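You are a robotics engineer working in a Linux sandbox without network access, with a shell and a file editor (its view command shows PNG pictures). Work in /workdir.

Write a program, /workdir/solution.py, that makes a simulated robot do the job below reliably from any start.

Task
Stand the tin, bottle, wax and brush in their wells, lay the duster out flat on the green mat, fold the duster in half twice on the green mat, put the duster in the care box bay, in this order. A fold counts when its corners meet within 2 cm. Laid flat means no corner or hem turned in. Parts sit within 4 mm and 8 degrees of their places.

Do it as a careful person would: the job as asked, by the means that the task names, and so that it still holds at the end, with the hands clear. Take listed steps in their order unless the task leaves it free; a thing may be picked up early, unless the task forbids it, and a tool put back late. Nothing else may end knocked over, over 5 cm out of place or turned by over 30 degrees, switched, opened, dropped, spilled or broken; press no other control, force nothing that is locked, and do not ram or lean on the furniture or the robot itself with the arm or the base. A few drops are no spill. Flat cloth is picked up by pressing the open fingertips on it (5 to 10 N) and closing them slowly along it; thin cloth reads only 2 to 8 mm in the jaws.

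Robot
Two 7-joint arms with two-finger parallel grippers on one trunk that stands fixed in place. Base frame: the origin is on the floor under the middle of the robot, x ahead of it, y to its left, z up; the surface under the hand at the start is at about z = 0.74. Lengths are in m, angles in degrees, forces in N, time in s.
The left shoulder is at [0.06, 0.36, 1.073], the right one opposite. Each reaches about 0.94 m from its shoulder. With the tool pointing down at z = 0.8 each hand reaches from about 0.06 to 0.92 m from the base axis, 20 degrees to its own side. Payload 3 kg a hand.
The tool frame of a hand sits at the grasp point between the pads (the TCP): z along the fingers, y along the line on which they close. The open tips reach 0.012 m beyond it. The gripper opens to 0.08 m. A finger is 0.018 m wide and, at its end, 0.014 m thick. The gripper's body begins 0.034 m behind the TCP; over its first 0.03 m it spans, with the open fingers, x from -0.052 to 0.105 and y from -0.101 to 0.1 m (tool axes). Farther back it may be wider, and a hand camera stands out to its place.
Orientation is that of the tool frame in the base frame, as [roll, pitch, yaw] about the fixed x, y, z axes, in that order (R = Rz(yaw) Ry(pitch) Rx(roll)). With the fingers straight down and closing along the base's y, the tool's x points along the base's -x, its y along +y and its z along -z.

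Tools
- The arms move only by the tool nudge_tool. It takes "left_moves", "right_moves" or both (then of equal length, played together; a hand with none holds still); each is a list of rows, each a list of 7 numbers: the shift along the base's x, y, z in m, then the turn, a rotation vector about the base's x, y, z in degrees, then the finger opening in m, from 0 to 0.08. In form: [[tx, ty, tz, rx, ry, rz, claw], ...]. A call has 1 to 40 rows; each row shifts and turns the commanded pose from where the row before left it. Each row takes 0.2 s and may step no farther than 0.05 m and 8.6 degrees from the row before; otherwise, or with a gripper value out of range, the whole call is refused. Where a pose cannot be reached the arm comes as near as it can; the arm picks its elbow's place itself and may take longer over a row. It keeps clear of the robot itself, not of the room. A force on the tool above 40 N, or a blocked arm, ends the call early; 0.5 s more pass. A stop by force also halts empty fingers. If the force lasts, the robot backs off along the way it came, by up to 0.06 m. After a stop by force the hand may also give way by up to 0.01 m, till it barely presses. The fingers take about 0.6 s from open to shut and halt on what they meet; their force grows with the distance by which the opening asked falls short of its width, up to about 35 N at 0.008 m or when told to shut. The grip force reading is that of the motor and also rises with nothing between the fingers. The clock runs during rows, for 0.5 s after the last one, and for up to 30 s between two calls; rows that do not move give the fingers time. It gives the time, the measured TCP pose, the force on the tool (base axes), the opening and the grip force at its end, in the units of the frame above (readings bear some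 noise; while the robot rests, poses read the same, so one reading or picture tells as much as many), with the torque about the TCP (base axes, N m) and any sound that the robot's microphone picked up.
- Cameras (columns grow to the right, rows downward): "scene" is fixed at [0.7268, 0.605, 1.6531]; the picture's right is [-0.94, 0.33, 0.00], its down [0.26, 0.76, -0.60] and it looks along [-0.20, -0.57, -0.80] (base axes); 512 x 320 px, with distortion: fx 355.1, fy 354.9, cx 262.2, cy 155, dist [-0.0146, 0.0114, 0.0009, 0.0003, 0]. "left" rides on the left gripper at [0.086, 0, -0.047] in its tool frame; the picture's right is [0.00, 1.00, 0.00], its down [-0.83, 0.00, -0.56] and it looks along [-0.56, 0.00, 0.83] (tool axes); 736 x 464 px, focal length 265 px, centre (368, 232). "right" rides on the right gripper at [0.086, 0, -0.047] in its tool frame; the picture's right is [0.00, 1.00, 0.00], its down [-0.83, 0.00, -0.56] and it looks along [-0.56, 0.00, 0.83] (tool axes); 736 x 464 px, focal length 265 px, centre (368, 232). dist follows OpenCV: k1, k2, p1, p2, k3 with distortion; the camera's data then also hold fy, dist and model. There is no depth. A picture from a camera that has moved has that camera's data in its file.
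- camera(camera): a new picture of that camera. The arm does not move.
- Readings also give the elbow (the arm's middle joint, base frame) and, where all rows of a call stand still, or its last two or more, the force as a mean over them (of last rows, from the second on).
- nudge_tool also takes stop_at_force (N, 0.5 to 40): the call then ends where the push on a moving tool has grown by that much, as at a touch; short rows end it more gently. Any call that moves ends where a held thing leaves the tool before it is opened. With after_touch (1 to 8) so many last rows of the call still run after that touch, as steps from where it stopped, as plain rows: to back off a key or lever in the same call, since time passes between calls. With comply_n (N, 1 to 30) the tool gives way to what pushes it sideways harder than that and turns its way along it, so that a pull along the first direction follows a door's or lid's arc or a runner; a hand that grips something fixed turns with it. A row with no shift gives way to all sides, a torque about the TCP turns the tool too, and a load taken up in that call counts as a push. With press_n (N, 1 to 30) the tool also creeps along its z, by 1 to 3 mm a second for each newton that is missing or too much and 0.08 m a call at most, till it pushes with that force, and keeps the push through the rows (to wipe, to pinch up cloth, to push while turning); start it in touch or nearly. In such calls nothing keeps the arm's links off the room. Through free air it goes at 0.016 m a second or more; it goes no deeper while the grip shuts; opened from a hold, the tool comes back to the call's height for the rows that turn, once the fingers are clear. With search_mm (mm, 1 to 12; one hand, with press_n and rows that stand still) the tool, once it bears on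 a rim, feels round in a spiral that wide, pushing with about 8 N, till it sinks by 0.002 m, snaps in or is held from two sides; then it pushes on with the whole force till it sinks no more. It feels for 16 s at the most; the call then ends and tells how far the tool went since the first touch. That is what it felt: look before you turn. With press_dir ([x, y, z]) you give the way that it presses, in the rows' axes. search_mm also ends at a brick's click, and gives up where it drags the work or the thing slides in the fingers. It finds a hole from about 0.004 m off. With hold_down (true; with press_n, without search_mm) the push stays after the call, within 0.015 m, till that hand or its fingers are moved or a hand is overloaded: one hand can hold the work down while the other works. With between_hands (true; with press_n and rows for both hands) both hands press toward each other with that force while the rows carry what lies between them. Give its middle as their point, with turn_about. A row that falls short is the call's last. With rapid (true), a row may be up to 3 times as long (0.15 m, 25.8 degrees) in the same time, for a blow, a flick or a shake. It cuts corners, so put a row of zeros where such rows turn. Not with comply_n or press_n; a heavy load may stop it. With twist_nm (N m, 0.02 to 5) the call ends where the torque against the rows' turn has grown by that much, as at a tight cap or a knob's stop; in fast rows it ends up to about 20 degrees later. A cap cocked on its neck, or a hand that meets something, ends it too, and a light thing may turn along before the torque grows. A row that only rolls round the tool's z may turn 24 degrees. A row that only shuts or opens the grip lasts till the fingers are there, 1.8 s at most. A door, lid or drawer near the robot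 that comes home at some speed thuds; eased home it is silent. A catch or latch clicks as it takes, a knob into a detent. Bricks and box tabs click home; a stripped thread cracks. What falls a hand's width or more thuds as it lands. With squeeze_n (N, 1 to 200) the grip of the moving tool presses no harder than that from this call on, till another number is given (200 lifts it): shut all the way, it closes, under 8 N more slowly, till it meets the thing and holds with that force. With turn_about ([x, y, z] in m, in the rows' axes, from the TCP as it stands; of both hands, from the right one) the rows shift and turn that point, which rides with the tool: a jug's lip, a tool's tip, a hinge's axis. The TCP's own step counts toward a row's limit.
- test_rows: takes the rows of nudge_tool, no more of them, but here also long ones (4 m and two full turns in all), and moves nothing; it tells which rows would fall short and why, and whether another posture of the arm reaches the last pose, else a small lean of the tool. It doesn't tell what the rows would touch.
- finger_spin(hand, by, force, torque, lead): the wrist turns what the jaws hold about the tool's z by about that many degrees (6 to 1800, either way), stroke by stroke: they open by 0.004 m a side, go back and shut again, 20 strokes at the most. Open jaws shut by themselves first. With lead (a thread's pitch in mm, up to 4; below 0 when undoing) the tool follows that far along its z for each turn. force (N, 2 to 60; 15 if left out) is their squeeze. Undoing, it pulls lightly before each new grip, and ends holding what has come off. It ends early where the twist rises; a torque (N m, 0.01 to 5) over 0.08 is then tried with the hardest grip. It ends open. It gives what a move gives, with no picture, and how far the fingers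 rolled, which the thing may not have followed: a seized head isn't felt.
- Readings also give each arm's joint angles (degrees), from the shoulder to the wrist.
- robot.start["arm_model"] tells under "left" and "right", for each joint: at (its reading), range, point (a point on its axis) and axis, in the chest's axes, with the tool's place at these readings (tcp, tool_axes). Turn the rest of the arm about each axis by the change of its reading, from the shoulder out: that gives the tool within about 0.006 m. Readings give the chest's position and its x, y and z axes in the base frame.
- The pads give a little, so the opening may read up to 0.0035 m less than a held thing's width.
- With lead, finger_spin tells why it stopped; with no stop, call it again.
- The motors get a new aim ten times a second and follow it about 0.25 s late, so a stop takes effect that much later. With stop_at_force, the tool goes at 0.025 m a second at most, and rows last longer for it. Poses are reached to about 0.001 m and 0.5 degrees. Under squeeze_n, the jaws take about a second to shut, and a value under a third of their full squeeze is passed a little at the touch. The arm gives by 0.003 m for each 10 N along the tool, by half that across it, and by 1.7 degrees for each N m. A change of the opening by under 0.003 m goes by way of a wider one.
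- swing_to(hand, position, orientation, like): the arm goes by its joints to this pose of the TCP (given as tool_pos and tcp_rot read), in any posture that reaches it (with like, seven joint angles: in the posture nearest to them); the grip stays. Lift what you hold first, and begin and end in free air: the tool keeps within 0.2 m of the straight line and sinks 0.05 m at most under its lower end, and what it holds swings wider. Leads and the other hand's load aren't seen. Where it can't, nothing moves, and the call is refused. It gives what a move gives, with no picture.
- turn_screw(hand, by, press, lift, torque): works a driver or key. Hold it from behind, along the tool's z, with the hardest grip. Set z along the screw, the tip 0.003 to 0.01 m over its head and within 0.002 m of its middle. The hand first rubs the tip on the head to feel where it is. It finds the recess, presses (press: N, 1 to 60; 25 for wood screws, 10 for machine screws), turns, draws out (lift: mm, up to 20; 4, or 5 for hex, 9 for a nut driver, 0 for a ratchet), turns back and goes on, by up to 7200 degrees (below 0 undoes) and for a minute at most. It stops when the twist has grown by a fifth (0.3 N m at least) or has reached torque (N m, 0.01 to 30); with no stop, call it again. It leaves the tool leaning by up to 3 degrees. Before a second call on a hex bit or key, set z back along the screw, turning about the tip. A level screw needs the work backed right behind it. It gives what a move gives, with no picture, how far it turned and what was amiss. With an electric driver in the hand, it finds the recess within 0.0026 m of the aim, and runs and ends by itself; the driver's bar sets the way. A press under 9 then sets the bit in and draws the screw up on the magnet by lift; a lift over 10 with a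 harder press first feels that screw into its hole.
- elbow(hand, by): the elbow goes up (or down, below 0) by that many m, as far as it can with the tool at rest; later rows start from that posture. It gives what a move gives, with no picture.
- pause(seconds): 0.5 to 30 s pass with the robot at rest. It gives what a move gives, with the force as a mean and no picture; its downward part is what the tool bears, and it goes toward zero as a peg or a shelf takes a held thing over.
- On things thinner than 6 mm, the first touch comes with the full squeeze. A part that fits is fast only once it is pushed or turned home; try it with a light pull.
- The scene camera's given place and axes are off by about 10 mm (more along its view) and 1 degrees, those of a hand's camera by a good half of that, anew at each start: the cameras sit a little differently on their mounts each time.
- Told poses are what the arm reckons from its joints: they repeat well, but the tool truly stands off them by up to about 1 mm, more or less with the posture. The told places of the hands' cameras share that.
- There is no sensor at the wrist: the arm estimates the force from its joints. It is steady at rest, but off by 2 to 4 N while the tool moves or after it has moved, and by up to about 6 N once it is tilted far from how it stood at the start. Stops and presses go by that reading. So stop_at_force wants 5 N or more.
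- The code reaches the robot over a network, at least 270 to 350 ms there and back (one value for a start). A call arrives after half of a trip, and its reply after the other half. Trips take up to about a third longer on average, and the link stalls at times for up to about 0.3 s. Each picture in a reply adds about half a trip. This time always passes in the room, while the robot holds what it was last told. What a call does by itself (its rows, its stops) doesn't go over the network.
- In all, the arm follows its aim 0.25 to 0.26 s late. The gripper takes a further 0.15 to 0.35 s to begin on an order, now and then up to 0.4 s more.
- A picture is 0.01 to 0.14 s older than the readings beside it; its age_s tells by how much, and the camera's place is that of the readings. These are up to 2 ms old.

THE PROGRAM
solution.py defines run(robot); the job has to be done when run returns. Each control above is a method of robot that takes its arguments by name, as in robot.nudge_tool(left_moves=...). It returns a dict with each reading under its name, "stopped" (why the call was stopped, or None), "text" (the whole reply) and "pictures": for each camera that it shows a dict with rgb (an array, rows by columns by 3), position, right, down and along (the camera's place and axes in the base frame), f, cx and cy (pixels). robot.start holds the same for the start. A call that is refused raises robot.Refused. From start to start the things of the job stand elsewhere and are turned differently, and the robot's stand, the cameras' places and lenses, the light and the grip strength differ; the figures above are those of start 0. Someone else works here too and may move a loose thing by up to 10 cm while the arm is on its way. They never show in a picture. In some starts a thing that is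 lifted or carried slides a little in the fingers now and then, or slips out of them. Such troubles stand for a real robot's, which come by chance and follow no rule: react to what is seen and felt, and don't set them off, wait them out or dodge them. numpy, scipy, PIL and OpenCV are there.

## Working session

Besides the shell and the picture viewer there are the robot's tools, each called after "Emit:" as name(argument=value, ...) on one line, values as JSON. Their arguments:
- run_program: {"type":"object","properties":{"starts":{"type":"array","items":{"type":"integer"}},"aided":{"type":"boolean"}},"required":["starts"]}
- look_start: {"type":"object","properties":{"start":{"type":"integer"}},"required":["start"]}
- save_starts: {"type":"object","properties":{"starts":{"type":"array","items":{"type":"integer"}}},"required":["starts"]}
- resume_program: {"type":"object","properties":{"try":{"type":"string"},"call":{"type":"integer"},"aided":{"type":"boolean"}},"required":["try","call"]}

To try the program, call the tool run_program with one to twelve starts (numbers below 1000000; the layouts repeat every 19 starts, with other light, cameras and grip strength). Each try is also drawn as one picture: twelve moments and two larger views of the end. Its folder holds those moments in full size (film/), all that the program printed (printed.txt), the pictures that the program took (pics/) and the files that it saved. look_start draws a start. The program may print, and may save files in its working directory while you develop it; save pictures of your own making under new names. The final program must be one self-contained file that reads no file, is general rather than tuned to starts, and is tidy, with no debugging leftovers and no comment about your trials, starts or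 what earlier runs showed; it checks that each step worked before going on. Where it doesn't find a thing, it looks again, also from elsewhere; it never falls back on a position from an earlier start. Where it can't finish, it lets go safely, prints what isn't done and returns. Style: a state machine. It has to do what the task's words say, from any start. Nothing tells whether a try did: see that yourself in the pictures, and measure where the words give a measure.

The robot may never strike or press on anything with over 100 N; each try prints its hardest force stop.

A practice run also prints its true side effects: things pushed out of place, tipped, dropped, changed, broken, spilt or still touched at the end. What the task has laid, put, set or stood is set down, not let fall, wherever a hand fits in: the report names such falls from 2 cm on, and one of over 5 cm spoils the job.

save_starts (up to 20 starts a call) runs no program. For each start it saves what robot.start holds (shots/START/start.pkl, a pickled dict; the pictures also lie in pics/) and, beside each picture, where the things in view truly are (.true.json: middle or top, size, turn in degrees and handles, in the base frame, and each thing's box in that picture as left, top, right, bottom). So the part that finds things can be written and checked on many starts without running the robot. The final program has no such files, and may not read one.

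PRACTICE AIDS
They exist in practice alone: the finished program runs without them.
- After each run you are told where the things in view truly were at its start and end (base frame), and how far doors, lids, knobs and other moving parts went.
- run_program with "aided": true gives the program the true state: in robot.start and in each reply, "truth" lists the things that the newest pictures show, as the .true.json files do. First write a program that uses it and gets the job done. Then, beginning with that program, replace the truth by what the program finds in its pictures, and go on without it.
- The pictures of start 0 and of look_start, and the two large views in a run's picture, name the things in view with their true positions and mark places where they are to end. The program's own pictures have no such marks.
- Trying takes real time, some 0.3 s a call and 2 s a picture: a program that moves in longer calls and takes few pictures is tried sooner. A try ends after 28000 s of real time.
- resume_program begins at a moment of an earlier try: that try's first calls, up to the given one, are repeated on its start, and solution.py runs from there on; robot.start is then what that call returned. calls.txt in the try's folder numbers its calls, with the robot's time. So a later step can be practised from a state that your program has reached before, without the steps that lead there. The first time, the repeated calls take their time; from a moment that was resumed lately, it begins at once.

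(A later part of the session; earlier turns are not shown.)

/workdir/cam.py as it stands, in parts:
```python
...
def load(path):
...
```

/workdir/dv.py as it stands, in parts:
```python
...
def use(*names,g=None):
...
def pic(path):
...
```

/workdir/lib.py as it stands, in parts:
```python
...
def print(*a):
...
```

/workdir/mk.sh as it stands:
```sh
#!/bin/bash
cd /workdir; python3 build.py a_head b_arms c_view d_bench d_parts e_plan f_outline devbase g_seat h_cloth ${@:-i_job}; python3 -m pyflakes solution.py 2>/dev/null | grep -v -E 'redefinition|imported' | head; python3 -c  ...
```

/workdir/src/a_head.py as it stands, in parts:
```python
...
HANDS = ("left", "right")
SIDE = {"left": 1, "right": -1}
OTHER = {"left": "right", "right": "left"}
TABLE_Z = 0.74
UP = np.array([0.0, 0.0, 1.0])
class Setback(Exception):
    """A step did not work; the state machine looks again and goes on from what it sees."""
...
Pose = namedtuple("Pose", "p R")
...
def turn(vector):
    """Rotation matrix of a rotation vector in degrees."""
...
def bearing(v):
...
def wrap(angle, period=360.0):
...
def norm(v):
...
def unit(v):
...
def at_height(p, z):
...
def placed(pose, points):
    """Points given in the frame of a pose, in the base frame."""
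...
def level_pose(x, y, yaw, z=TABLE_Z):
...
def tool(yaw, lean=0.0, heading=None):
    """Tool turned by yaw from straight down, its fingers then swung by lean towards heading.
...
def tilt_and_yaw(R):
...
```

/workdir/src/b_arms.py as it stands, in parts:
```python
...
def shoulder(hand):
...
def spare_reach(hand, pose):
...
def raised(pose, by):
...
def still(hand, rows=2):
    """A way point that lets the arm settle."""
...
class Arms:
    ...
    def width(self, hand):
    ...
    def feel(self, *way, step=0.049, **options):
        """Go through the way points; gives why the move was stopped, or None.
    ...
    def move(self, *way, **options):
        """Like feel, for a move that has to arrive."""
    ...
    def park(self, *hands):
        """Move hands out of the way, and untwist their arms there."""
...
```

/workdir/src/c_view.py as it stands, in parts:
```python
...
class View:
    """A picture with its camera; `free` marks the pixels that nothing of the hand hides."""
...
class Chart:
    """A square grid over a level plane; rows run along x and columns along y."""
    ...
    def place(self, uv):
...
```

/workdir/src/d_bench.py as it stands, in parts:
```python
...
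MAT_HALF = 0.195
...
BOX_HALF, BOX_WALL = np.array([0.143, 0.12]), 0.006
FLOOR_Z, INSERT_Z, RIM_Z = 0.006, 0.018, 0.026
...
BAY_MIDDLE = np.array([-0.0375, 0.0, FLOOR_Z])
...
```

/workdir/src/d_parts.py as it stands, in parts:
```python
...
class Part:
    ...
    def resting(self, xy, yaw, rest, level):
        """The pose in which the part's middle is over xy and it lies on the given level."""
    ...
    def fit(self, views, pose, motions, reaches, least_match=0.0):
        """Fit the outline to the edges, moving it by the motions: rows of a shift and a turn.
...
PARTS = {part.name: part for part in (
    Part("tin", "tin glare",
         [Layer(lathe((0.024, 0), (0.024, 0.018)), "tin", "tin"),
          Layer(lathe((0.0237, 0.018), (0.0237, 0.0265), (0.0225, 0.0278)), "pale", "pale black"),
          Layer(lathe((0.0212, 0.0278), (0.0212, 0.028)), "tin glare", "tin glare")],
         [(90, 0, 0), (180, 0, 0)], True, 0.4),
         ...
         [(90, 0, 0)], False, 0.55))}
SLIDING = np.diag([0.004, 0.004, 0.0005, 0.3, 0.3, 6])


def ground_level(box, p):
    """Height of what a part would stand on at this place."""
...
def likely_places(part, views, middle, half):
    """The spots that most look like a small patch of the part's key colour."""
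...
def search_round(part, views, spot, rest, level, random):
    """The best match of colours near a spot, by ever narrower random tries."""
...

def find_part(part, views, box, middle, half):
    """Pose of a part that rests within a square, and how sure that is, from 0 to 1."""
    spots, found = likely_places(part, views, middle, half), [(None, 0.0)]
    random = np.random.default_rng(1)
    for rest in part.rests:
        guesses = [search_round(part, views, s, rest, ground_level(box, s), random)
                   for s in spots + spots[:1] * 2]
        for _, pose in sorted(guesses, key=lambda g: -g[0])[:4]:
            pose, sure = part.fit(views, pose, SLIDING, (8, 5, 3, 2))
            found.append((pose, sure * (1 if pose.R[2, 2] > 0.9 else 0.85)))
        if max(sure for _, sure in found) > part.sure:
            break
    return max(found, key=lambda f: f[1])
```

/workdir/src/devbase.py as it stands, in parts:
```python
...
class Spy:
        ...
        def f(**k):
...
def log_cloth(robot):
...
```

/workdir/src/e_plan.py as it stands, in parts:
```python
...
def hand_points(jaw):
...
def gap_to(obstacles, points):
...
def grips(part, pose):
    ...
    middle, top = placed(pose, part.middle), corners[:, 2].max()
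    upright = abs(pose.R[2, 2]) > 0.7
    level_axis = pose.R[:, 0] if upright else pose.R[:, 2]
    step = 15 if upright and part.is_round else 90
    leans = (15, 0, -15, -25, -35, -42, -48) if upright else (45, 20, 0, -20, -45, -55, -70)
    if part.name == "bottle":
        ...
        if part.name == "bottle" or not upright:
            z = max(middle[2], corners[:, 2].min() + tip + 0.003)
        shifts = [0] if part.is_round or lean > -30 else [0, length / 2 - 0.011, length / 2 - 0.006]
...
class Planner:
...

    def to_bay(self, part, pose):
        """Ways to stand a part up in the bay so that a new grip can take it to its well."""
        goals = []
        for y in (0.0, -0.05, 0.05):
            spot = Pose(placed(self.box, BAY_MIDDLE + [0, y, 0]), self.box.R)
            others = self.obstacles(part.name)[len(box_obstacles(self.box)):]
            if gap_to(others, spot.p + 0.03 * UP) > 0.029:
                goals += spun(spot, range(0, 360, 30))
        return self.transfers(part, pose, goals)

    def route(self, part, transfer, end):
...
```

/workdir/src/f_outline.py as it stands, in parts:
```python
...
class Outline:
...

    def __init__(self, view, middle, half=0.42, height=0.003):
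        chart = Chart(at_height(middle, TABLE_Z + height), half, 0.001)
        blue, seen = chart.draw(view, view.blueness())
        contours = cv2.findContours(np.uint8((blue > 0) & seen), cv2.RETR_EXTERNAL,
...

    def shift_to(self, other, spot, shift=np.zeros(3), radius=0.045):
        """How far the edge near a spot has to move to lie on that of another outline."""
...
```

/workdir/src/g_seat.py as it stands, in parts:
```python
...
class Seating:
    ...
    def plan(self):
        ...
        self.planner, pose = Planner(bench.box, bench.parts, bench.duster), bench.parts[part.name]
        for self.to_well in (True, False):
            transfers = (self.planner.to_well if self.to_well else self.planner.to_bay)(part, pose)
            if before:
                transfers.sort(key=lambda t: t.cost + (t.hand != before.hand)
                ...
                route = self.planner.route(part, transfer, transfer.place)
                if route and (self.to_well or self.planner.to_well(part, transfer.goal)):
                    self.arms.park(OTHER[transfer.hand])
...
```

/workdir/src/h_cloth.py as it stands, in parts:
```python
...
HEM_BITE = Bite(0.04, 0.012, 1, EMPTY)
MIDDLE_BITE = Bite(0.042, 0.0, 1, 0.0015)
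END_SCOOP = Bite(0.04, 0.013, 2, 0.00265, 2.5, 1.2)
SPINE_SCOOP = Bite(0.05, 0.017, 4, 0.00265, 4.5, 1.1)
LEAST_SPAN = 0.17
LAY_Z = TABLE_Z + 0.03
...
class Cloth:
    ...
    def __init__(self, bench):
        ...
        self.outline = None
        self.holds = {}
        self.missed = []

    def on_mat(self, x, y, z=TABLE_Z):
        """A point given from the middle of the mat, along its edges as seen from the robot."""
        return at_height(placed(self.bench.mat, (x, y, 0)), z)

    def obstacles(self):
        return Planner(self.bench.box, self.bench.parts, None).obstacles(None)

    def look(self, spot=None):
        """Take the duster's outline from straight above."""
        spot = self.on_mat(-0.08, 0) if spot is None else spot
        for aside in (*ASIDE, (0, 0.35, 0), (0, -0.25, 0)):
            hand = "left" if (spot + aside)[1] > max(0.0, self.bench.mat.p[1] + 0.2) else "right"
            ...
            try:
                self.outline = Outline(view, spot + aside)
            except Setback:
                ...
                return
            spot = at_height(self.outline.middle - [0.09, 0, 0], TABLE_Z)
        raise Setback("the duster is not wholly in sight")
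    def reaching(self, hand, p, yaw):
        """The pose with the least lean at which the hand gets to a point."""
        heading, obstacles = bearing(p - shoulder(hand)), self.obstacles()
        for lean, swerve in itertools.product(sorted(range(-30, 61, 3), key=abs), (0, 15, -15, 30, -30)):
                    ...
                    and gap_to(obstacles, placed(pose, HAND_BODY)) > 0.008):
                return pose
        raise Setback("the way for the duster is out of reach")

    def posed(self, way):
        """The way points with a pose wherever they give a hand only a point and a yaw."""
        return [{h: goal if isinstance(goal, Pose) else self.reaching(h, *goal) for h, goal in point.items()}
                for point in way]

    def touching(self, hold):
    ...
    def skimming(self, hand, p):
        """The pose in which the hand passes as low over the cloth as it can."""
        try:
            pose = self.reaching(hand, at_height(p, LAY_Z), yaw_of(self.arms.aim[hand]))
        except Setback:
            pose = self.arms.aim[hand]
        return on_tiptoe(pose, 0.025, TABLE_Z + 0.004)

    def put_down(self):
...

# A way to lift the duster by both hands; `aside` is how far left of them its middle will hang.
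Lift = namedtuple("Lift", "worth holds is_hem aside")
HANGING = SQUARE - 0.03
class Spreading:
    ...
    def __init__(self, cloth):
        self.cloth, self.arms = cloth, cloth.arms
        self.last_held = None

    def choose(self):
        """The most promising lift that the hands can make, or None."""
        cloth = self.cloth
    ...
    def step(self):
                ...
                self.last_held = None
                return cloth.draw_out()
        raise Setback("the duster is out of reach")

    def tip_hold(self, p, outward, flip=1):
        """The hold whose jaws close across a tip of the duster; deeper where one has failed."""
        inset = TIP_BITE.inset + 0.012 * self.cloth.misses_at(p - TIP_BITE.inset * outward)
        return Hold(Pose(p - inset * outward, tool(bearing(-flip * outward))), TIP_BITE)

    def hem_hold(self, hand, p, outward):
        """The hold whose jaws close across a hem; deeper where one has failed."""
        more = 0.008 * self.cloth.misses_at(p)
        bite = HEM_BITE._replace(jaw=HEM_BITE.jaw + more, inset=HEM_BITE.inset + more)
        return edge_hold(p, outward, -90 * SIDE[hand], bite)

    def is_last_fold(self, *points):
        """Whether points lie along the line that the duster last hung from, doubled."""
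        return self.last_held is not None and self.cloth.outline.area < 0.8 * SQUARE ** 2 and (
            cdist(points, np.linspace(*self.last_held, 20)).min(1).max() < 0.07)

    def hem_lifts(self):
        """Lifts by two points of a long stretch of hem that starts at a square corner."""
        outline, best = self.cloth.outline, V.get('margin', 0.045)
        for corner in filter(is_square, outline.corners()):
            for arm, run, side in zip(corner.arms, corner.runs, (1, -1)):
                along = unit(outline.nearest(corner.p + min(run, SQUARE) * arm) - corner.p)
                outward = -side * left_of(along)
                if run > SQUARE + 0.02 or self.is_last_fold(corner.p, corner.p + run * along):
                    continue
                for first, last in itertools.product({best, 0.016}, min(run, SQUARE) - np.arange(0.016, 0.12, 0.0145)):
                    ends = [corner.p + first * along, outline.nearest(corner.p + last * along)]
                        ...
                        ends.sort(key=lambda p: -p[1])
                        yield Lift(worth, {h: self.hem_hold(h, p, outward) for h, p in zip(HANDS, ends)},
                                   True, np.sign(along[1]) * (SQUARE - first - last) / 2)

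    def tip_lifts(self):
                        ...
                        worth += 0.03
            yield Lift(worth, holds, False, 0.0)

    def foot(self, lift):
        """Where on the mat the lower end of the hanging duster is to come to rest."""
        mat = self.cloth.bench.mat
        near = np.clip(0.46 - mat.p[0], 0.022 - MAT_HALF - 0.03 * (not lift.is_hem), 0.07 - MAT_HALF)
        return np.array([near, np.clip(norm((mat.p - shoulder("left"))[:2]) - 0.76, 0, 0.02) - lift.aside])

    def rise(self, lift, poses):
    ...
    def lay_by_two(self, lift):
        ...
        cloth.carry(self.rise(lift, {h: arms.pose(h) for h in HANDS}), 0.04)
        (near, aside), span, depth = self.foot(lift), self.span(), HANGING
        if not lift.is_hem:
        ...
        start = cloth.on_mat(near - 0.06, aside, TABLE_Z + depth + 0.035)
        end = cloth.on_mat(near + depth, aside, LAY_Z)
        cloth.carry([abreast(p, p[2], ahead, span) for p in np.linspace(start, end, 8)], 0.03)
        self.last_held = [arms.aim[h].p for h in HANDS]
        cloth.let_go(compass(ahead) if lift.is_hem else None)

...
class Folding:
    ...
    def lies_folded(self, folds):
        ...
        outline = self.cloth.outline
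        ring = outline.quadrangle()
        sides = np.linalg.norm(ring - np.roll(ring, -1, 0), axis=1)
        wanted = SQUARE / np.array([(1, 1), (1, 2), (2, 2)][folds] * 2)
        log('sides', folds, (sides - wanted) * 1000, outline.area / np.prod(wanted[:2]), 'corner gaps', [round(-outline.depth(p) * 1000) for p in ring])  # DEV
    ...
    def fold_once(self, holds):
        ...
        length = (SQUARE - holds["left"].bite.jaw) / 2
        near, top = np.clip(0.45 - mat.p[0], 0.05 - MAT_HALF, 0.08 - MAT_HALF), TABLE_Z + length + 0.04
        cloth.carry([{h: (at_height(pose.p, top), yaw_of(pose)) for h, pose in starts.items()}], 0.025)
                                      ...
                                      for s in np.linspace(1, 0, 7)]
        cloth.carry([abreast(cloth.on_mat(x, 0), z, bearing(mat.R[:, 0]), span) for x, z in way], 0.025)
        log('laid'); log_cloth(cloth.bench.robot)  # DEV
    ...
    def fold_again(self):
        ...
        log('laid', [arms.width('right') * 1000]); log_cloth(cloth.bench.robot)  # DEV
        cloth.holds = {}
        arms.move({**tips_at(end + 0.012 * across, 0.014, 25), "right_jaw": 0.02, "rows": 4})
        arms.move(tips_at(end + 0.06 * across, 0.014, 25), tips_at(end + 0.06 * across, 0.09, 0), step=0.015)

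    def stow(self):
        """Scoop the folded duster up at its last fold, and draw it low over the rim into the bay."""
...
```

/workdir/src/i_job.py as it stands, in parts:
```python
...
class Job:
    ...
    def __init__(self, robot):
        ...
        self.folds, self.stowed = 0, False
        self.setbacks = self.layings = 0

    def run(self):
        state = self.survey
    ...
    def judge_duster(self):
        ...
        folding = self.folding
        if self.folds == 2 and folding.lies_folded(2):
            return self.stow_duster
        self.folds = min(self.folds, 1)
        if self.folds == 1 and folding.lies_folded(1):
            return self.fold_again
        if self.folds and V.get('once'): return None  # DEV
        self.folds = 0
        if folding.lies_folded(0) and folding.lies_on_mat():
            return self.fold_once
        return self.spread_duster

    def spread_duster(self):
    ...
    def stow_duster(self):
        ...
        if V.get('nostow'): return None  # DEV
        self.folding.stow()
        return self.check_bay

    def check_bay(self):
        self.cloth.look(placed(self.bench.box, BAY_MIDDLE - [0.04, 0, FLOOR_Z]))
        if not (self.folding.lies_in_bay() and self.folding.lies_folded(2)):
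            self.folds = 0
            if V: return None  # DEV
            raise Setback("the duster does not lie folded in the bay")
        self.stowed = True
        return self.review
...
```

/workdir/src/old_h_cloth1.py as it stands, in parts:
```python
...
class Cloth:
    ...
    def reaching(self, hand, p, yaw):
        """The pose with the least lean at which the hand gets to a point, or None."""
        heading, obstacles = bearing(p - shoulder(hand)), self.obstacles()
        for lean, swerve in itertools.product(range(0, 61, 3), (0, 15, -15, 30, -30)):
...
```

```bash
cd /workdir; cp src/d_parts.py src/old_d_parts.py; cp src/e_plan.py src/old_e_plan.py; cp src/g_seat.py src/old_g_seat.py
python3 - <<'E'
import re
p='/workdir/src/d_parts.py'; s=open(p).read()
s=s.replace('''def find_part(part, views, box, middle, half):
    """Pose of a part that rests within a square, and how sure that is, from 0 to 1."""
    spots, found = likely_places(part, views, middle, half), [(None, 0.0)]
    random = np.random.default_rng(1)
    for rest in part.rests:
        guesses = [search_round(part, views, s, rest, ground_level(box, s), random)
                   for s in spots + spots[:1] * 2]
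        for _, pose in sorted(guesses, key=lambda g: -g[0])[:4]:
            pose, sure = part.fit(views, pose, SLIDING, (8, 5, 3, 2))
            found.append((pose, sure * (1 if pose.R[2, 2] > 0.9 else 0.85)))
        if max(sure for _, sure in found) > part.sure:
            break
    return max(found, key=lambda f: f[1])
''','''def by_a_wall(box, p):
    """Whether a part at this place could lean on the rim of the box."""
    return abs((abs((at_height(p, TABLE_Z) - box.p) @ box.R)[:2] - BOX_HALF).max()) < 0.045


def find_part(part, views, box, middle, half):
    """Pose of a part that stands, lies or leans within a square, and how sure that is, from 0 to 1."""
    spots, found = likely_places(part, views, middle, half), [(None, 0.0)]
    random = np.random.default_rng(1)
    for rest in part.rests + LEANINGS:
        leans = 0.1 < abs(rest[2, 2]) < 0.99
        guesses = [search_round(part, views, s, rest, ground_level(box, s), random)
                   for s in spots + spots[:1] * 2 if not leans or by_a_wall(box, s)]
        for _, pose in sorted(guesses, key=lambda g: -g[0])[:4]:
            pose, sure = part.fit(views, pose, TIPPING if leans else SLIDING, (8, 5, 3, 2))
            found.append((pose, sure * (1 if rest[2, 2] > 0.99 else 0.8 if leans else 0.85)))
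            log('  try', round(rest[2, 2], 2), sure, part.last, placed(pose, part.middle), pose.R[:, 2]) if V.get('talk') else 0  # DEV
        if max(sure for _, sure in found) > part.sure:
            break
    return max(found, key=lambda f: f[1])
''')
s=s.replace('''SLIDING = np.diag([0.004, 0.004, 0.0005, 0.3, 0.3, 6])
''','''SLIDING = np.diag([0.004, 0.004, 0.0005, 0.3, 0.3, 6])
TIPPING = np.diag([0.004, 0.004, 0.002, 6, 6, 6])
LEANINGS = [turn((angle, 0, 0)) for angle in (30, 55)]
''')
open(p,'w').write(s)
E
cat > t_lean.py <<'E'
from dv import *
use('a_head','b_arms','c_view','d_bench','d_parts','e_plan')
V={'talk':1}
def log(*a): print(*[np.round(x,3) if not isinstance(x,str) else x for x in a])
d='runs/042_start18'
E,C,mat,box=pickle.load(open(d+'/cal.dev','rb')); mat,box=Pose(*mat),Pose(*box)
for n in ('031','034','037','040'):
    v=View(pic(f'{d}/pics/{n}_left.png'),0.08,E['left'],C['left'])
    V['talk']=n=='031'
    pose,s=find_part(PARTS['tin'],[v],box,(mat.p+box.p)/2,0.48); print(n,s,placed(pose,PARTS['tin'].middle).round(4),pose.R[:,2].round(2))
T=[]
with open(d+'/shots.pkl','rb') as g:
    while True:
        try: T.append(pickle.load(g))
        except EOFError: break
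print(T[-1]['truth']['dubbin tin'])
pickle.dump(tuple(pose),open('/tmp/lean.pkl','wb'))
E
time python3 t_lean.py
```

```text
  try 1.0 0.289 [0.475 0.609] [0.413 0.203 0.754] [-0. -0.  1.]
  try 1.0 0.288 [0.478 0.604] [0.413 0.203 0.754] [-0. -0.  1.]
  try 1.0 0.289 [0.475 0.609] [0.413 0.203 0.754] [ 0. -0.  1.]
  try 1.0 0.281 [0.464 0.605] [0.413 0.203 0.754] [-0. -0.  1.]
  try 0.0 0.306 [0.527 0.581] [0.415 0.205 0.764] [ 0.944 -0.329  0.   ]
  try 0.0 0.307 [0.533 0.576] [0.416 0.205 0.764] [ 0.938 -0.346  0.   ]
  try 0.0 0.304 [0.515 0.591] [0.415 0.205 0.764] [ 0.951 -0.31   0.   ]
  try 0.0 0.272 [0.452 0.601] [0.414 0.202 0.764] [0.997 0.081 0.   ]
  try -1.0 0.436 [0.701 0.622] [0.415 0.203 0.754] [-0.  0. -1.]
  try -1.0 0.415 [0.653 0.636] [0.415 0.203 0.754] [-0.  0. -1.]
  try -1.0 0.402 [0.633 0.635] [0.415 0.203 0.754] [-0.  0. -1.]
  try -1.0 0.425 [0.66  0.644] [0.415 0.203 0.754] [-0.  0. -1.]
  try 0.87 0.696 [0.935 0.745] [0.413 0.204 0.764] [-0.667 -0.046  0.744]
  try 0.87 0.632 [0.859 0.736] [0.413 0.204 0.764] [-0.665 -0.058  0.745]
  try 0.87 0.672 [0.876 0.766] [0.413 0.204 0.764] [-0.663  0.028  0.748]
  try 0.87 0.641 [0.871 0.736] [0.413 0.204 0.764] [-0.661 -0.059  0.748]
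031 0.5570003073888196 [0.4134 0.2041 0.7641] [-0.67 -0.05  0.74]
034 0.5014239384544279 [0.4137 0.2054 0.7638] [-0.67  0.    0.75]
037 0.41421554813409894 [0.4128 0.2038 0.7641] [-0.63 -0.03  0.78]
040 0.4753207116476499 [0.4162 0.1981 0.7676] [-0.76  0.24  0.6 ]
{'name': 'dubbin tin', 'centre': [0.415, 0.202, 0.766], 'size': [0.048, 0.048, 0.028], 'yaw': -81.0, 'tilt': 45, 'foot_top_z': [0.736, 0.796]}
real	0m2.867s
user	0m2.963s
sys	0m0.060s
```

```bash
cd /workdir; python3 - <<'E'
p='/workdir/src/e_plan.py'; s=open(p).read()
s=s.replace('''    upright = abs(pose.R[2, 2]) > 0.7
    level_axis = pose.R[:, 0] if upright else pose.R[:, 2]
    step = 15 if upright and part.is_round else 90
''','''    upright, lying = abs(pose.R[2, 2]) > 0.97, abs(pose.R[2, 2]) < 0.2
    level_axis = pose.R[:, 0] if upright else pose.R[:, 2]
    step = 15 if upright and part.is_round else 90 if upright or lying else 180
''')
s=s.replace('''    def to_bay(self, part, pose):
        """Ways to stand a part up in the bay so that a new grip can take it to its well."""
        goals = []
        for y in (0.0, -0.05, 0.05):
            spot = Pose(placed(self.box, BAY_MIDDLE + [0, y, 0]), self.box.R)
            others = self.obstacles(part.name)[len(box_obstacles(self.box)):]
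            if gap_to(others, spot.p + 0.03 * UP) > 0.029:
                goals += spun(spot, range(0, 360, 30))
        return self.transfers(part, pose, goals)
''','''    def to_bay(self, part, pose, rest):
        """Ways to set a part down in the bay, turned like `rest`, for a new grip."""
        goals, others = [], self.obstacles(part.name)[len(box_obstacles(self.box)):]
        for y in (0.0, -0.05, 0.05):
            spot = placed(self.box, BAY_MIDDLE + [0, y, 0])
            if gap_to(others, spot + 0.03 * UP) > 0.029:
                goals += [part.resting(spot, yaw, rest, spot[2]) for yaw in range(0, 360, 30)]
        return self.transfers(part, pose, goals)
''')
open(p,'w').write(s)
E
cat > t_drop.py <<'E'
from dv import *
use('a_head','b_arms','c_view','d_bench','d_parts','e_plan')
import time
rng=np.random.default_rng(int(sys.argv[1])); dus=cKDTree([(0,0)])
MATS=[(.678,-.08),(.578,-.23),(.528,-.13),(.728,-.28),(.628,-.13),(.728,-.13)]
from collections import Counter
cnt=Counter()
def ok(P,part,ts,need=False):
    for t in ts[:12]:
        if P.route(part,t,t.place) and (not need or P.to_well(part,t.goal)): return t
def how(P,part,pose,depth=0):
    if ok(P,part,P.to_well(part,pose)): return 'well'
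    if ok(P,part,P.to_bay(part,pose,P.box.R),True): return 'bay'
    if depth: return 'none'
    t=ok(P,part,P.to_bay(part,pose,pose.R))
    if t: return 'aside+'+how(P,part,t.goal,1)
    return 'none'
t0=time.time()
while time.time()-t0<150:
    m=MATS[rng.integers(6)]; box=level_pose(m[0]+.05,m[1]+.325,0); k=rng.integers(4); name=list(PARTS)[k]; part=PARTS[name]
    P=Planner(box,{n:well_pose(box,n) for n in list(PARTS)[:k]},dus)
    rest=part.rests[rng.integers(len(part.rests))]
    p=placed(box,(rng.uniform(-.2,.12),rng.uniform(-.18,.12),0))
    pose=part.resting(p,rng.uniform(0,360),rest,ground_level(box,p))
    if gap_to(P.obstacles(name),placed(pose,part.points))<-0.0005: continue
    h=how(P,part,pose); cnt[name,int(round(rest[2,2])),h]+=1
    if 'none' in h: print(name,round(rest[2,2]),m,((placed(pose,part.middle)-box.p)*1e3).round(),round(bearing(pose.R[:,2] if abs(rest[2,2])<.5 else pose.R[:,0])),h)
for k in sorted(cnt): print(k,cnt[k])
E
python3 - <<'E'
from dv import *
use('a_head','b_arms','c_view','d_bench','d_parts','e_plan')
E_,C,mat,box=pickle.load(open('runs/042_start18/cal.dev','rb')); box=Pose(*box)
tin=PARTS['tin']; pose=tin.resting((0.414,0.203),-90,turn((42,0,0)),TABLE_Z); print(pose.R[:,2])
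P=Planner(box,{'bottle':level_pose(.344,.274,0),'brush':level_pose(.374,.097,0)},cKDTree([(0,0)]))
for f in (P.to_well(tin,pose),P.to_bay(tin,pose,box.R),P.to_bay(tin,pose,pose.R)): print([(t.hand,round(t.cost,2),tilt_and_yaw(t.pick.R)[0].round(),tilt_and_yaw(t.place.R)[0].round()) for t in f[:2]],len(f))
E
(python3 t_drop.py 1 > /tmp/d1 &  python3 t_drop.py 2 > /tmp/d2; wait; cat /tmp/d1 /tmp/d2)
```

```text
[-6.69130606e-01 -1.48576841e-16  7.43144825e-01]
[] 0
[('left', np.float64(0.74), array([ 0., -0.,  0.]), array([ 0., 42., -0.])), ('left', np.float64(0.74), array([ 0., -0.,  0.]), array([ 0., 42., -0.]))] 134
[('left', np.float64(0.0), array([ 0., -0.,  0.]), array([-0.,  0.,  0.])), ('left', np.float64(0.0), array([ 0., -0.,  0.]), array([-0.,  0.,  0.]))] 422
tin -1 (0.678, -0.08) [-28. -81.  20.] -76 aside+none
tin 0 (0.728, -0.13) [ 40. -96.  30.] 85 none
tin -1 (0.578, -0.23) [108.  37.  32.] -165 aside+none
bottle 0 (0.728, -0.13) [110. -25.  33.] -48 none
tin -1 (0.528, -0.13) [ -53. -161.   14.] -129 aside+none
tin 0 (0.528, -0.13) [74. 78. 42.] -134 aside+none
brush 0 (0.528, -0.13) [ -11. -173.   12.] 152 aside+none
wax 0 (0.678, -0.08) [ -73. -178.   12.] 4 aside+none
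wax 0 (0.678, -0.08) [-62.  80.  18.] 138 aside+none
tin -1 (0.728, -0.28) [-91. -17.  20.] 71 aside+none
wax 0 (0.728, -0.28) [-83. -45.  18.] 42 aside+none
wax 0 (0.678, -0.08) [-33. -87.  18.] 52 aside+none
tin 0 (0.628, -0.13) [-20. -64.  30.] -165 aside+none
wax 0 (0.578, -0.23) [76. 40. 30.] 127 none
tin -1 (0.728, -0.28) [16. -9. 20.] 57 aside+none
wax 0 (0.628, -0.13) [-157. -166.   12.] -27 aside+none
brush 0 (0.578, -0.23) [ 8.  2. 18.] -78 aside+none
tin -1 (0.678, -0.08) [-171.   10.   14.] -138 aside+none
wax 0 (0.678, -0.08) [-148. -173.   12.] -66 aside+none
tin -1 (0.528, -0.13) [-42. -23.  20.] 172 aside+none
bottle 0 (0.578, -0.23) [-132.   54.   21.] 10 none
brush 0 (0.528, -0.13) [ -63. -143.   12.] -102 aside+none
wax 0 (0.578, -0.23) [-168.  -37.   12.] 140 none
tin -1 (0.628, -0.13) [-27. -60.  20.] 126 aside+none
tin 0 (0.628, -0.13) [-74. -94.  30.] -103 aside+none
tin 0 (0.578, -0.23) [-100.  -20.   30.] 41 aside+none
bottle 0 (0.528, -0.13) [-28.  86.  21.] 174 none
tin 0 (0.578, -0.23) [-29. -49.  30.] 125 aside+none
brush 0 (0.628, -0.13) [29. 23. 18.] 169 aside+none
wax 0 (0.578, -0.23) [-82. -11.  18.] -124 aside+none
tin -1 (0.678, -0.08) [-30. -47.  20.] -151 aside+none
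('bottle', 0, 'none') 3
('bottle', 0, 'well') 4
('bottle', 1, 'well') 10
('brush', 0, 'aside+none') 4
('brush', 1, 'well') 7
('tin', -1, 'aside+none') 9
('tin', 0, 'aside+none') 5
('tin', 0, 'none') 1
('tin', 1, 'well') 8
('wax', 0, 'aside+none') 7
('wax', 0, 'none') 2
('wax', 1, 'well') 13
brush 0 (0.578, -0.23) [-140. -163.   12.] 9 aside+none
wax 0 (0.728, -0.28) [-167. -119.   12.] -132 aside+none
wax 0 (0.728, -0.28) [ 76. -49.  30.] -129 none
wax 0 (0.728, -0.28) [-54.  89.  18.] -149 none
tin -1 (0.728, -0.13) [-103.    4.   20.] 103 aside+none
wax 0 (0.528, -0.13) [ 108. -162.   12.] -15 aside+none
wax 0 (0.728, -0.13) [-180. -125.   12.] 74 aside+none
tin -1 (0.628, -0.13) [89. 80. 32.] -74 aside+none
tin -1 (0.578, -0.23) [  -3. -154.   14.] 92 aside+none
tin 0 (0.728, -0.13) [-77. -46.  30.] -160 aside+none
bottle 0 (0.728, -0.28) [ 110. -167.   15.] -132 none
tin 0 (0.528, -0.13) [-51.  65.  30.] -48 aside+none
wax 0 (0.628, -0.13) [22. 87. 18.] -3 aside+none
tin 0 (0.578, -0.23) [ 17. -32.  30.] -121 aside+none
brush 0 (0.728, -0.13) [ 108. -176.   12.] -166 none
wax 0 (0.628, -0.13) [-113.   34.   18.] -5 aside+none
tin -1 (0.528, -0.13) [-181.  -93.   14.] 116 aside+none
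brush 0 (0.628, -0.13) [-84.  17.  18.] -12 aside+none
tin 0 (0.678, -0.08) [ 20. -66.  30.] 51 aside+none
bottle 0 (0.728, -0.28) [-23.  10.  21.] 85 aside+none
brush 0 (0.628, -0.13) [-90. -70.  18.] -2 aside+none
bottle 0 (0.628, -0.13) [ -96. -152.   15.] 173 none
tin -1 (0.578, -0.23) [39. 84. 20.] -29 aside+none
tin -1 (0.678, -0.08) [109.  73.  32.] -174 aside+none
brush 0 (0.578, -0.23) [  20. -149.   12.] 103 aside+none
tin -1 (0.728, -0.28) [-192. -165.   14.] -123 aside+none
wax 0 (0.628, -0.13) [-93.  85.  18.] 130 aside+none
bottle 0 (0.578, -0.23) [-198.   50.   15.] -40 aside+none
brush 0 (0.728, -0.28) [-186.   32.   12.] -173 aside+none
brush 0 (0.628, -0.13) [-130. -179.   12.] -112 aside+none
brush 0 (0.578, -0.23) [ -35. -160.   12.] -100 aside+none
brush 0 (0.528, -0.13) [40. 34. 18.] -173 aside+none
brush 0 (0.528, -0.13) [-132. -147.   12.] -120 aside+none
('bottle', 0, 'aside+none') 2
('bottle', 0, 'bay') 1
('bottle', 0, 'none') 2
('bottle', 0, 'well') 3
('bottle', 1, 'well') 10
('brush', 0, 'aside+none') 9
('brush', 0, 'none') 1
('brush', 1, 'bay') 1
('brush', 1, 'well') 11
('tin', -1, 'aside+none') 7
('tin', 0, 'aside+none') 4
('tin', 1, 'well') 4
('wax', 0, 'aside+none') 6
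('wax', 0, 'none') 2
('wax', 1, 'bay') 1
('wax', 1, 'well') 9
```

```bash
cd /workdir; python3 - <<'E'
p='/workdir/src/e_plan.py'; s=open(p).read()
s=s.replace("(45, 20, 0, -20, -45, -55, -70)","(45, 24, 12, 0, -20, -35, -46, -55, -70)")
s=s.replace('''    def to_bay(self, part, pose, rest):
        """Ways to set a part down in the bay, turned like `rest`, for a new grip."""
        goals, others''','''    def to_bay(self, part, pose, most):
        """Ways to set a part down in the bay for a new grip, righted by so many degrees at most."""
        axis = np.cross(pose.R[:, 2], UP)
        tilt = np.degrees(np.arctan2(norm(axis), pose.R[2, 2]))
        rest = turn(min(most, tilt) * (unit(axis) if norm(axis) > 0.05 else pose.R[:, 0])) @ pose.R
        goals, others''')
s=s.replace('''            z = max(middle[2], corners[:, 2].min() + tip + 0.003)''','''            z = max(middle[2], corners[:, 2].min() + tip + 0.004)''')
open(p,'w').write(s)
p='/workdir/t_drop.py'; s=open(p).read()
a=s.index('def how'); b=s.index('t0=time')
s=s[:a]+'''def how(P,part,pose,depth=0):
    if ok(P,part,P.to_well(part,pose)): return 'well'
    if ok(P,part,P.to_bay(part,pose,180),True): return 'bay'
    if depth>2: return 'none'
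    for most in (70,0):
        t=ok(P,part,P.to_bay(part,pose,most))
        if t:
            g=t.goal; axis=np.cross(g.R[:,2],UP); tilt=np.degrees(np.arctan2(norm(axis),g.R[2,2]))
            R=turn((tilt-90*round(tilt/90))*unit(axis))@g.R
            return f'{most}+'+how(P,part,part.resting(placed(g,part.middle),0,R,TABLE_Z+FLOOR_Z),depth+1)
    return 'none'
'''+s[b:]
s=s.replace("rest=part.rests[rng.integers(len(part.rests))]","rest=part.rests[rng.integers(1,len(part.rests))]")
open(p,'w').write(s)
E
(python3 t_drop.py 1 > /tmp/d1 &  python3 t_drop.py 2 > /tmp/d2; wait; cat /tmp/d1 /tmp/d2); grep -l "left the tool\|slipped" runs/*/log.txt | while read f; do echo $f $(grep -B8 "^SETBACK.*\(left the tool\|slipped\)" $f | grep -o "^plan [a-z]*\|^pinched\|^lifted" | tail -1); done
```

```text
wax 0 (0.728, -0.28) [-37.  46.  18.] -37 0+0+0+none
brush 0 (0.728, -0.28) [19. 56. 18.] -21 0+0+0+none
bottle 0 (0.628, -0.13) [32. 16. 21.] 65 none
brush 0 (0.728, -0.13) [ 2. 63. 18.] 33 0+0+0+none
tin 0 (0.678, -0.08) [-109.  -86.   30.] 23 none
('bottle', 0, '70+well') 3
('bottle', 0, 'none') 1
('bottle', 0, 'well') 3
('brush', 0, '0+0+0+none') 2
('brush', 0, '70+well') 2
('tin', -1, '70+70+well') 2
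('tin', 0, '70+well') 1
('tin', 0, 'none') 1
('wax', 0, '0+0+0+none') 1
('wax', 0, '0+70+well') 2
('wax', 0, '70+well') 7
bottle 0 (0.728, -0.13) [-104.   64.   21.] -57 0+0+0+none
brush 0 (0.728, -0.13) [ 19. -63.  18.] -23 0+0+0+none
bottle 0 (0.578, -0.23) [-36.  87.  21.] -171 none
tin 0 (0.728, -0.28) [14. 91. 30.] -138 none
bottle 0 (0.628, -0.13) [112.   2.  33.] -102 none
('bottle', 0, '0+0+0+none') 1
('bottle', 0, '0+70+well') 1
('bottle', 0, '70+well') 2
('bottle', 0, 'none') 2
('bottle', 0, 'well') 5
('brush', 0, '0+0+0+none') 1
('brush', 0, '70+well') 3
('tin', -1, '70+70+well') 5
('tin', 0, '70+well') 1
('tin', 0, 'none') 1
('wax', 0, '0+70+well') 1
('wax', 0, '70+well') 2
runs/007_start1/log.txt
runs/020_start17/log.txt pinched
runs/020_start9/log.txt pinched
runs/022_start17/log.txt
runs/024_start15/log.txt
runs/024_start18/log.txt
runs/024_start3/log.txt
runs/024_start4/log.txt
runs/025_start3/log.txt
runs/025_start7/log.txt
runs/028_start17/log.txt
runs/042_start11/log.txt
runs/042_start17/log.txt
runs/042_start18/log.txt plan tin
runs/042_start9/log.txt
```

```bash
cd /workdir; cp src/h_cloth.py src/old_h_cloth6.py; sed -n 20,34p src/c_view.py; python3 - <<'E'
def sub(p,*pairs):
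    s=open(p).read()
    for a,b in pairs:
        assert s.count(a)==1,(p,a,s.count(a))
        s=s.replace(a,b)
    open(p,'w').write(s)
sub('/workdir/src/g_seat.py',
('''        for self.to_well in (True, False):
            transfers = (self.planner.to_well if self.to_well else self.planner.to_bay)(part, pose)
''','''        for righting in (None, 180, 70, 0):
            self.to_well = righting is None
            transfers = (self.planner.to_well(part, pose) if self.to_well
                         else self.planner.to_bay(part, pose, righting))
'''),
("if route and (self.to_well or self.planner.to_well(part, transfer.goal)):","if route and (righting != 180 or self.planner.to_well(part, transfer.goal)):"))
sub('/workdir/src/f_outline.py',
('''    def __init__(self, view, middle, half=0.42, height=0.003):
        chart = Chart(at_height(middle, TABLE_Z + height), half, 0.001)
''','''    def __init__(self, view, middle, half):
        chart = Chart(middle, half, 0.001)
'''))
sub('/workdir/src/h_cloth.py',
('''MIDDLE_BITE = Bite(0.042, 0.0, 1, 0.0015)
''','''PEEL_BITE = Bite(0.04, 0.034, 2, EMPTY)
MIDDLE_BITE = Bite(0.036, 0.0, 1, 0.0015)
'''),
("SPINE_SCOOP = Bite(0.05, 0.017, 4, 0.00265, 4.5, 1.1)\n","CORNER_BITE = Bite(0.07, 0.024, 1, 0.0026)\n"),
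('''        self.missed = []

''','''        self.missed = []
        self.last_held = None

'''),
('''    def obstacles(self):
''','''    def leftward(self):
        """How far left of the mat's middle the duster should lie, for the left hand's sake."""
        return np.clip(norm((self.bench.mat.p - shoulder("left"))[:2]) - 0.76, 0, 0.027)

    def obstacles(self):
'''),
('''        spot = self.on_mat(-0.08, 0) if spot is None else spot
''','''        spot = (self.on_mat(-0.08, 0) if spot is None else spot) + 0.003 * UP
'''),
("self.outline = Outline(view, spot + aside)","self.outline = Outline(view, at_height(spot + aside, spot[2]), 0.42)"),
("spot = at_height(self.outline.middle - [0.09, 0, 0], TABLE_Z)","spot = self.outline.middle - [0.09, 0, 0]"),
('''        """The pose with the least lean at which the hand gets to a point."""
''','''        """The pose with the least lean at which the hand gets to a point, or None."""
'''),
('''                return pose
        raise Setback("the way for the duster is out of reach")
''','''                return pose
'''),
('''        return [{h: goal if isinstance(goal, Pose) else self.reaching(h, *goal) for h, goal in point.items()}
                for point in way]
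''','''        way = [{h: goal if isinstance(goal, Pose) else self.reaching(h, *goal) for h, goal in point.items()}
               for point in way]
        if not all(all(point.values()) for point in way):
            raise Setback("the way for the duster is out of reach")
        return way
'''),
('''        self.holds = {}
        if ahead is not None:
            arms.feel(*[{h: self.skimming(h, arms.aim[h].p + s * ahead) for h in holds}
                        for s in (0, HEM_BITE.jaw)], step=0.015)
''','''        self.holds, self.last_held = {}, [arms.aim[h].p for h in holds] if len(holds) == 2 else None
        if ahead is not None:
            arms.feel(*[{h: self.skimming(h, arms.aim[h].p + s * ahead) for h in holds}
                        for s in np.arange(0, 0.041, 0.0133)], step=0.015)
'''),
('''        """The pose in which the hand passes as low over the cloth as it can."""
        try:
            pose = self.reaching(hand, at_height(p, LAY_Z), yaw_of(self.arms.aim[hand]))
        except Setback:
            pose = self.arms.aim[hand]
        return on_tiptoe(pose, 0.025, TABLE_Z + 0.004)
''','''        """The pose in which the hand passes as low over the cloth as it can, or None."""
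        for z in TABLE_Z + np.arange(0.018, 0.04, 0.006):
            pose = self.reaching(hand, at_height(p, z), yaw_of(self.arms.aim[hand]))
            if pose and placed(pose, hand_points(0.025))[:, 2].min() > TABLE_Z + 0.003:
                return pose
'''),
('''        self.cloth, self.arms = cloth, cloth.arms
        self.last_held = None

    def choose''','''        self.cloth, self.arms = cloth, cloth.arms

    def choose'''),
('''                self.last_held = None
                return cloth.draw_out()
        raise Setback("the duster is out of reach")
''','''                return cloth.draw_out()
        raise Setback("the duster is out of reach")

    def unfold(self):
        """Pinch up the top layer of the twice folded duster by its loose corner, and draw it out."""
        cloth = self.cloth
        _, corner, _, closed = cloth.outline.quadrangle()
        hold = Hold(Pose(corner + 0.055 * unit(closed - corner), tool(0)), PEEL_BITE._replace(layers=4))
        holds = cloth.workable({"right": hold}) or cloth.workable({"left": hold})
        if holds:
            cloth.pinch(holds)
            cloth.draw_out()

    def slide(self):
        """Draw the flat duster into place on the mat, by fingertips near its leading edge."""
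        cloth, arms, outline = self.cloth, self.arms, self.cloth.outline
        near = np.clip(0.46 - cloth.bench.mat.p[0], 0.022 - MAT_HALF, 0.07 - MAT_HALF)
        shift = at_height(cloth.on_mat(near + SQUARE / 2, min(0.02, cloth.leftward())) - outline.middle, 0)
        lead = next(p for p in outline.middle + np.arange(0.2, -0.1, -0.005)[:, None] * unit(shift)
                    if outline.depth(p) > 0.03)
        hold = Hold(Pose(lead, tool(wrap(bearing(shift), 180))), Bite(0.04, 0, 1, 0))
        low = cloth.touching(hold)
        hand = max(HANDS, key=lambda h: spare_reach(h, Pose(low.p + shift, low.R)))
        arms.park(OTHER[hand])
        arms.move(*arms.overhead(**{hand: raised(low, 0.06)}), {hand + "_jaw": hold.bite.jaw})
        arms.move({hand: raised(low, 0.012)}, {hand: low, "step": 0.004}, step=0.02)
        arms.feel(still(hand, 4), {hand: low.p + shift}, step=0.006, press_n=5)
        arms.move({hand: raised(arms.aim[hand], 0.08)}, step=0.02)
'''),
('''    def hem_hold(self, hand, p, outward):
        """The hold whose jaws close across a hem; deeper where one has failed."""
        more = 0.008 * self.cloth.misses_at(p)
        bite = HEM_BITE._replace(jaw=HEM_BITE.jaw + more, inset=HEM_BITE.inset + more)
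        return edge_hold(p, outward, -90 * SIDE[hand], bite)
''','''    def hem_hold(self, hand, p, outward, bite=HEM_BITE):
        """The hold whose jaws close across a hem; deeper where one has failed."""
        more = 0.008 * self.cloth.misses_at(p - bite.inset * outward)
        return edge_hold(p, outward, -90 * SIDE[hand], bite._replace(jaw=bite.jaw + more, inset=bite.inset + more))
'''),
('''        return self.last_held is not None and self.cloth.outline.area < 0.8 * SQUARE ** 2 and (
            cdist(points, np.linspace(*self.last_held, 20)).min(1).max() < 0.07)
''','''        ends = self.cloth.last_held
        return ends is not None and self.cloth.outline.area < 0.8 * SQUARE ** 2 and (
            cdist(points, np.linspace(*ends, 20)).min(1).max() < 0.07)
'''),
('''        """Lifts by two points of a long stretch of hem that starts at a square corner."""
        outline, best = self.cloth.outline, V.get('margin', 0.045)
''','''        """Lifts by two points of a long stretch of hem that starts at a square corner.

        Where the duster lies in half, only the upper of its two hems is taken.
        """
        outline, best = self.cloth.outline, V.get('margin', 0.045)
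        halved = outline.area < 0.6 * SQUARE ** 2 and outline.area > 0.85 * np.prod(outline.sides()[:2])
        bite = PEEL_BITE if halved else HEM_BITE
'''),
('''                        yield Lift(worth, {h: self.hem_hold(h, p, outward) for h, p in zip(HANDS, ends)},
                                   True, np.sign(along[1]) * (SQUARE - first - last) / 2)
''','''                        lift = Lift(worth, {h: self.hem_hold(h, p, outward, bite) for h, p in zip(HANDS, ends)},
                                    True, np.sign(along[1]) * (SQUARE - first - last) / 2,
                                    SQUARE + 0.002 - bite.inset - bite.jaw / 2)
                        yield lift._replace(worth=worth - 2 * max(0, self.overreach(lift, *self.foot(lift))))
'''),
("yield Lift(worth, holds, False, 0.0)","yield Lift(worth, holds, False, 0.0, HANGING)"),
('''# A way to lift the duster by both hands; `aside` is how far left of them its middle will hang.
Lift = namedtuple("Lift", "worth holds is_hem aside")''','''# A way to lift the duster by both hands: its middle will hang `aside` to the left of them, and
# its lower end `depth` below them.
Lift = namedtuple("Lift", "worth holds is_hem aside depth")'''),
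('''    def foot(self, lift):
        """Where on the mat the lower end of the hanging duster is to come to rest."""
        mat = self.cloth.bench.mat
        near = np.clip(0.46 - mat.p[0], 0.022 - MAT_HALF - 0.03 * (not lift.is_hem), 0.07 - MAT_HALF)
        return np.array([near, np.clip(norm((mat.p - shoulder("left"))[:2]) - 0.76, 0, 0.02) - lift.aside])
''','''    def overreach(self, lift, near, aside):
        """How far beyond its reach the left hand would end in laying the duster down from here."""
        span = norm(lift.holds["left"].pose.p - lift.holds["right"].pose.p)
        end = self.cloth.on_mat(near + lift.depth + 0.03 * lift.is_hem, aside + span / 2)
        return norm((end - shoulder("left"))[:2]) - 0.85

    def foot(self, lift):
        """Where on the mat the lower end of the hanging duster is to come to rest."""
        near = np.clip(0.46 - self.cloth.bench.mat.p[0], 0.022 - MAT_HALF - 0.03 * (not lift.is_hem), 0.07 - MAT_HALF)
        aside = self.cloth.leftward() - lift.aside
        return np.array([max(near - 1.25 * max(0, self.overreach(lift, near, aside)), -0.035 - MAT_HALF), aside])
'''),
("self.foot(lift), self.span(), HANGING","self.foot(lift), self.span(), lift.depth"),
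('''        end = cloth.on_mat(near + depth, aside, LAY_Z)
        cloth.carry([abreast(p, p[2], ahead, span) for p in np.linspace(start, end, 8)], 0.03)
        self.last_held = [arms.aim[h].p for h in HANDS]
''','''        for short in np.arange(0, 0.05, 0.01):
            end = cloth.on_mat(near + depth - short, aside, LAY_Z + short)
            if cloth.reaching("left", *abreast(end, end[2], ahead, span)["left"]):
                break
        log('foot', near, aside, short)  # DEV
        cloth.carry([abreast(p, p[2], ahead, span) for p in np.linspace(start, end, 8)], 0.03)
'''),
('''        ring = outline.quadrangle()
        sides = np.linalg.norm(ring - np.roll(ring, -1, 0), axis=1)
''','''        ring, sides = outline.quadrangle(), outline.sides()
'''),
("near, top = np.clip(0.45 - mat.p[0], 0.05 - MAT_HALF, 0.08 - MAT_HALF), TABLE_Z + length + 0.04","near, top = np.clip(0.45 - mat.p[0], 0.025 - MAT_HALF, 0.08 - MAT_HALF), TABLE_Z + length + 0.04"),
("cloth.carry([abreast(cloth.on_mat(x, 0), z, bearing(mat.R[:, 0]), span) for x, z in way], 0.025)","cloth.carry([abreast(cloth.on_mat(x, cloth.leftward()), z, bearing(mat.R[:, 0]), span) for x, z in way], 0.025)"),
("        cloth.holds = {}\n        arms.move({**tips_at","        cloth.holds, cloth.last_held = {}, None\n        arms.move({**tips_at"),
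)
p='/workdir/src/h_cloth.py'; s=open(p).read()
s=s[:s.index('    def stow(self):')]+'''    def corner_height(self):
        """How high the loose corner of the twice folded duster stands, by a low look over it."""
        cloth = self.cloth
        _, corner, far_right, _ = cloth.outline.quadrangle()
        hand = "left" if corner[1] > cloth.bench.mat.p[1] + MAT_HALF else "right"
        view = cloth.bench.look(hand, Pose(corner + (0.1, 0.02, 0.08), tool(180)))
        low = Outline(view, corner, 0.12)
        points = low.points[low.true & (abs(low.points[:, 1] - corner[1] - 0.005) < 0.035)]
        beyond = ((corner - points) @ unit(far_right - corner)).max()
        eye = view.eye.p - corner
        log('corner height', beyond * 1000, 1000 * eye[2] * beyond / (beyond + eye[0]))  # DEV
        return eye[2] * beyond / (beyond + eye[0])

    def stow(self):
        """Take the folded duster by its closed corner, and draw it low over the rim into the bay.

        Where neither hand can go all the way, the right one draws it nearer to the left one.
        Tells whether the duster has come to the bay.
        """
        cloth, box = self.cloth, self.cloth.bench.box
        _, loose, _, closed = cloth.outline.quadrangle()
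        outward, ahead = unit(closed - loose), unit(box.R[:, 0] + box.R[:, 1])
        hold = Hold(Pose(closed - CORNER_BITE.inset * outward, tool(bearing(outward))), CORNER_BITE)
        end, yaw = placed(box, BAY_MIDDLE + [-0.004, -0.01, 0.02]) + 0.071 * ahead, bearing(ahead) - 15
        for hand in HANDS:
            holds = cloth.workable({hand: hold})
            ends = [cloth.reaching(hand, end + lift * UP, yaw) for lift in np.arange(0, 0.03, 0.005)]
            ends = [pose for pose in ends if pose and placed(pose, HAND_BODY)[:, 2].min() > TABLE_Z + 0.03]
            if holds and ends:
                break
        if not holds:
            raise Setback("the folded duster is out of reach")
        cloth.pinch(holds)
        start, z = self.arms.pose(hand).p, TABLE_Z + 0.07
        if ends:
            way = [{hand: (at_height(p, z), yaw)} for p in (start + 0.03 * outward, end - 0.19 * ahead, end - 0.1 * ahead)]
            way += [{hand: (at_height(end - 0.04 * ahead, z - 0.01), yaw)}, {hand: ends[0]}]
        else:
            way = [{hand: (at_height(start + 0.07 * box.R[:, 1], LAY_Z), bearing(outward))}]
        cloth.carry(way, 0.025)
        log('laid', [self.arms.width(hand) * 1000], hand, bool(ends), tilt_and_yaw(self.arms.aim[hand].R)[0]); log_cloth(cloth.bench.robot)  # DEV
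        cloth.let_go()
        return bool(ends)
'''
open(p,'w').write(s)
sub('/workdir/src/f_outline.py',('''    def shift_to(self''','''    def sides(self):
        """The lengths of the quadrangle's near, right, far and left sides."""
        ring = self.quadrangle()
        return np.linalg.norm(ring - np.roll(ring, -1, 0), axis=1)

    def shift_to(self'''))
sub('/workdir/src/i_job.py',
('''        if self.folds == 2 and folding.lies_folded(2):
            return self.stow_duster
        self.folds = min(self.folds, 1)
        if self.folds == 1 and folding.lies_folded(1):
            return self.fold_again
        if self.folds and V.get('once'): return None  # DEV
        self.folds = 0
        if folding.lies_folded(0) and folding.lies_on_mat():
            return self.fold_once
        return self.spread_duster
''','''        if self.folds == 2 and self.cloth.outline.area < 0.4 * SQUARE ** 2:
            folding.corner_height()  # DEV
            return self.stow_duster if folding.lies_folded(2) else self.unfold_duster
        self.folds = min(self.folds, 1)
        if self.folds == 1 and folding.lies_folded(1):
            return self.fold_again
        if self.folds and V.get('once'): return None  # DEV
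        self.folds = 0
        if folding.lies_folded(0):
            return self.fold_once if folding.lies_on_mat() else self.slide_duster
        return self.spread_duster

    def unfold_duster(self):
        log('ACT unfold')  # DEV
        self.cycles += 1  # DEV
        if self.cycles >= V.get('cycles', 99): return None  # DEV
        self.folds = 0
        self.spreading.unfold()
        return self.judge_duster

    def slide_duster(self):
        log('ACT slide')  # DEV
        self.layings += 1
        if self.layings >= V.get('layings', 99): return None  # DEV
        self.spreading.slide()
        return self.judge_duster
'''),
("        self.setbacks = self.layings = 0\n","        self.setbacks = self.layings = 0\n        self.cycles = 0  # DEV\n"),
('''        self.folding.stow()
        return self.check_bay
''','''        return self.check_bay if self.folding.stow() else self.judge_duster
'''),
('''        self.cloth.look(placed(self.bench.box, BAY_MIDDLE - [0.04, 0, FLOOR_Z]))
        if not (self.folding.lies_in_bay() and self.folding.lies_folded(2)):
            self.folds = 0
            if V: return None  # DEV
            raise Setback("the duster does not lie folded in the bay")
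''','''        self.cloth.look(placed(self.bench.box, BAY_MIDDLE - [0.04, 0, 0]))
        self.folding.corner_height()  # DEV
        log('in bay', self.folding.lies_in_bay(), (self.cloth.outline.middle - placed(self.bench.box, BAY_MIDDLE)) * 1000)  # DEV
        if not (self.folding.lies_folded(2) and self.folding.lies_in_bay()) or V.get('force'):
            return self.unfold_duster
'''))
E
./mk.sh
```

```text
    "beech": ((0.17, 0.25, -0.05), (0.035, 0.055, 0.4)),
    "walnut": ((0.28, 0.22, -0.5), (0.05, 0.1, 0.35)),
    "tan": ((0.23, 0.41, 0.05), (0.03, 0.04, 0.3)),
}


def eye_pose(target, yaw, tilt, distance):
    """Tool pose whose camera looks at the target, tilted off the vertical towards yaw."""
    R = tool(yaw, tilt - CAMERA_TILT)
    return Pose(np.array(target) - distance * R @ CAMERA_AXES[2] - R @ CAMERA_AT, R)


def box_corners(low, high):
    return np.array(list(itertools.product(*zip(low, high))))
```

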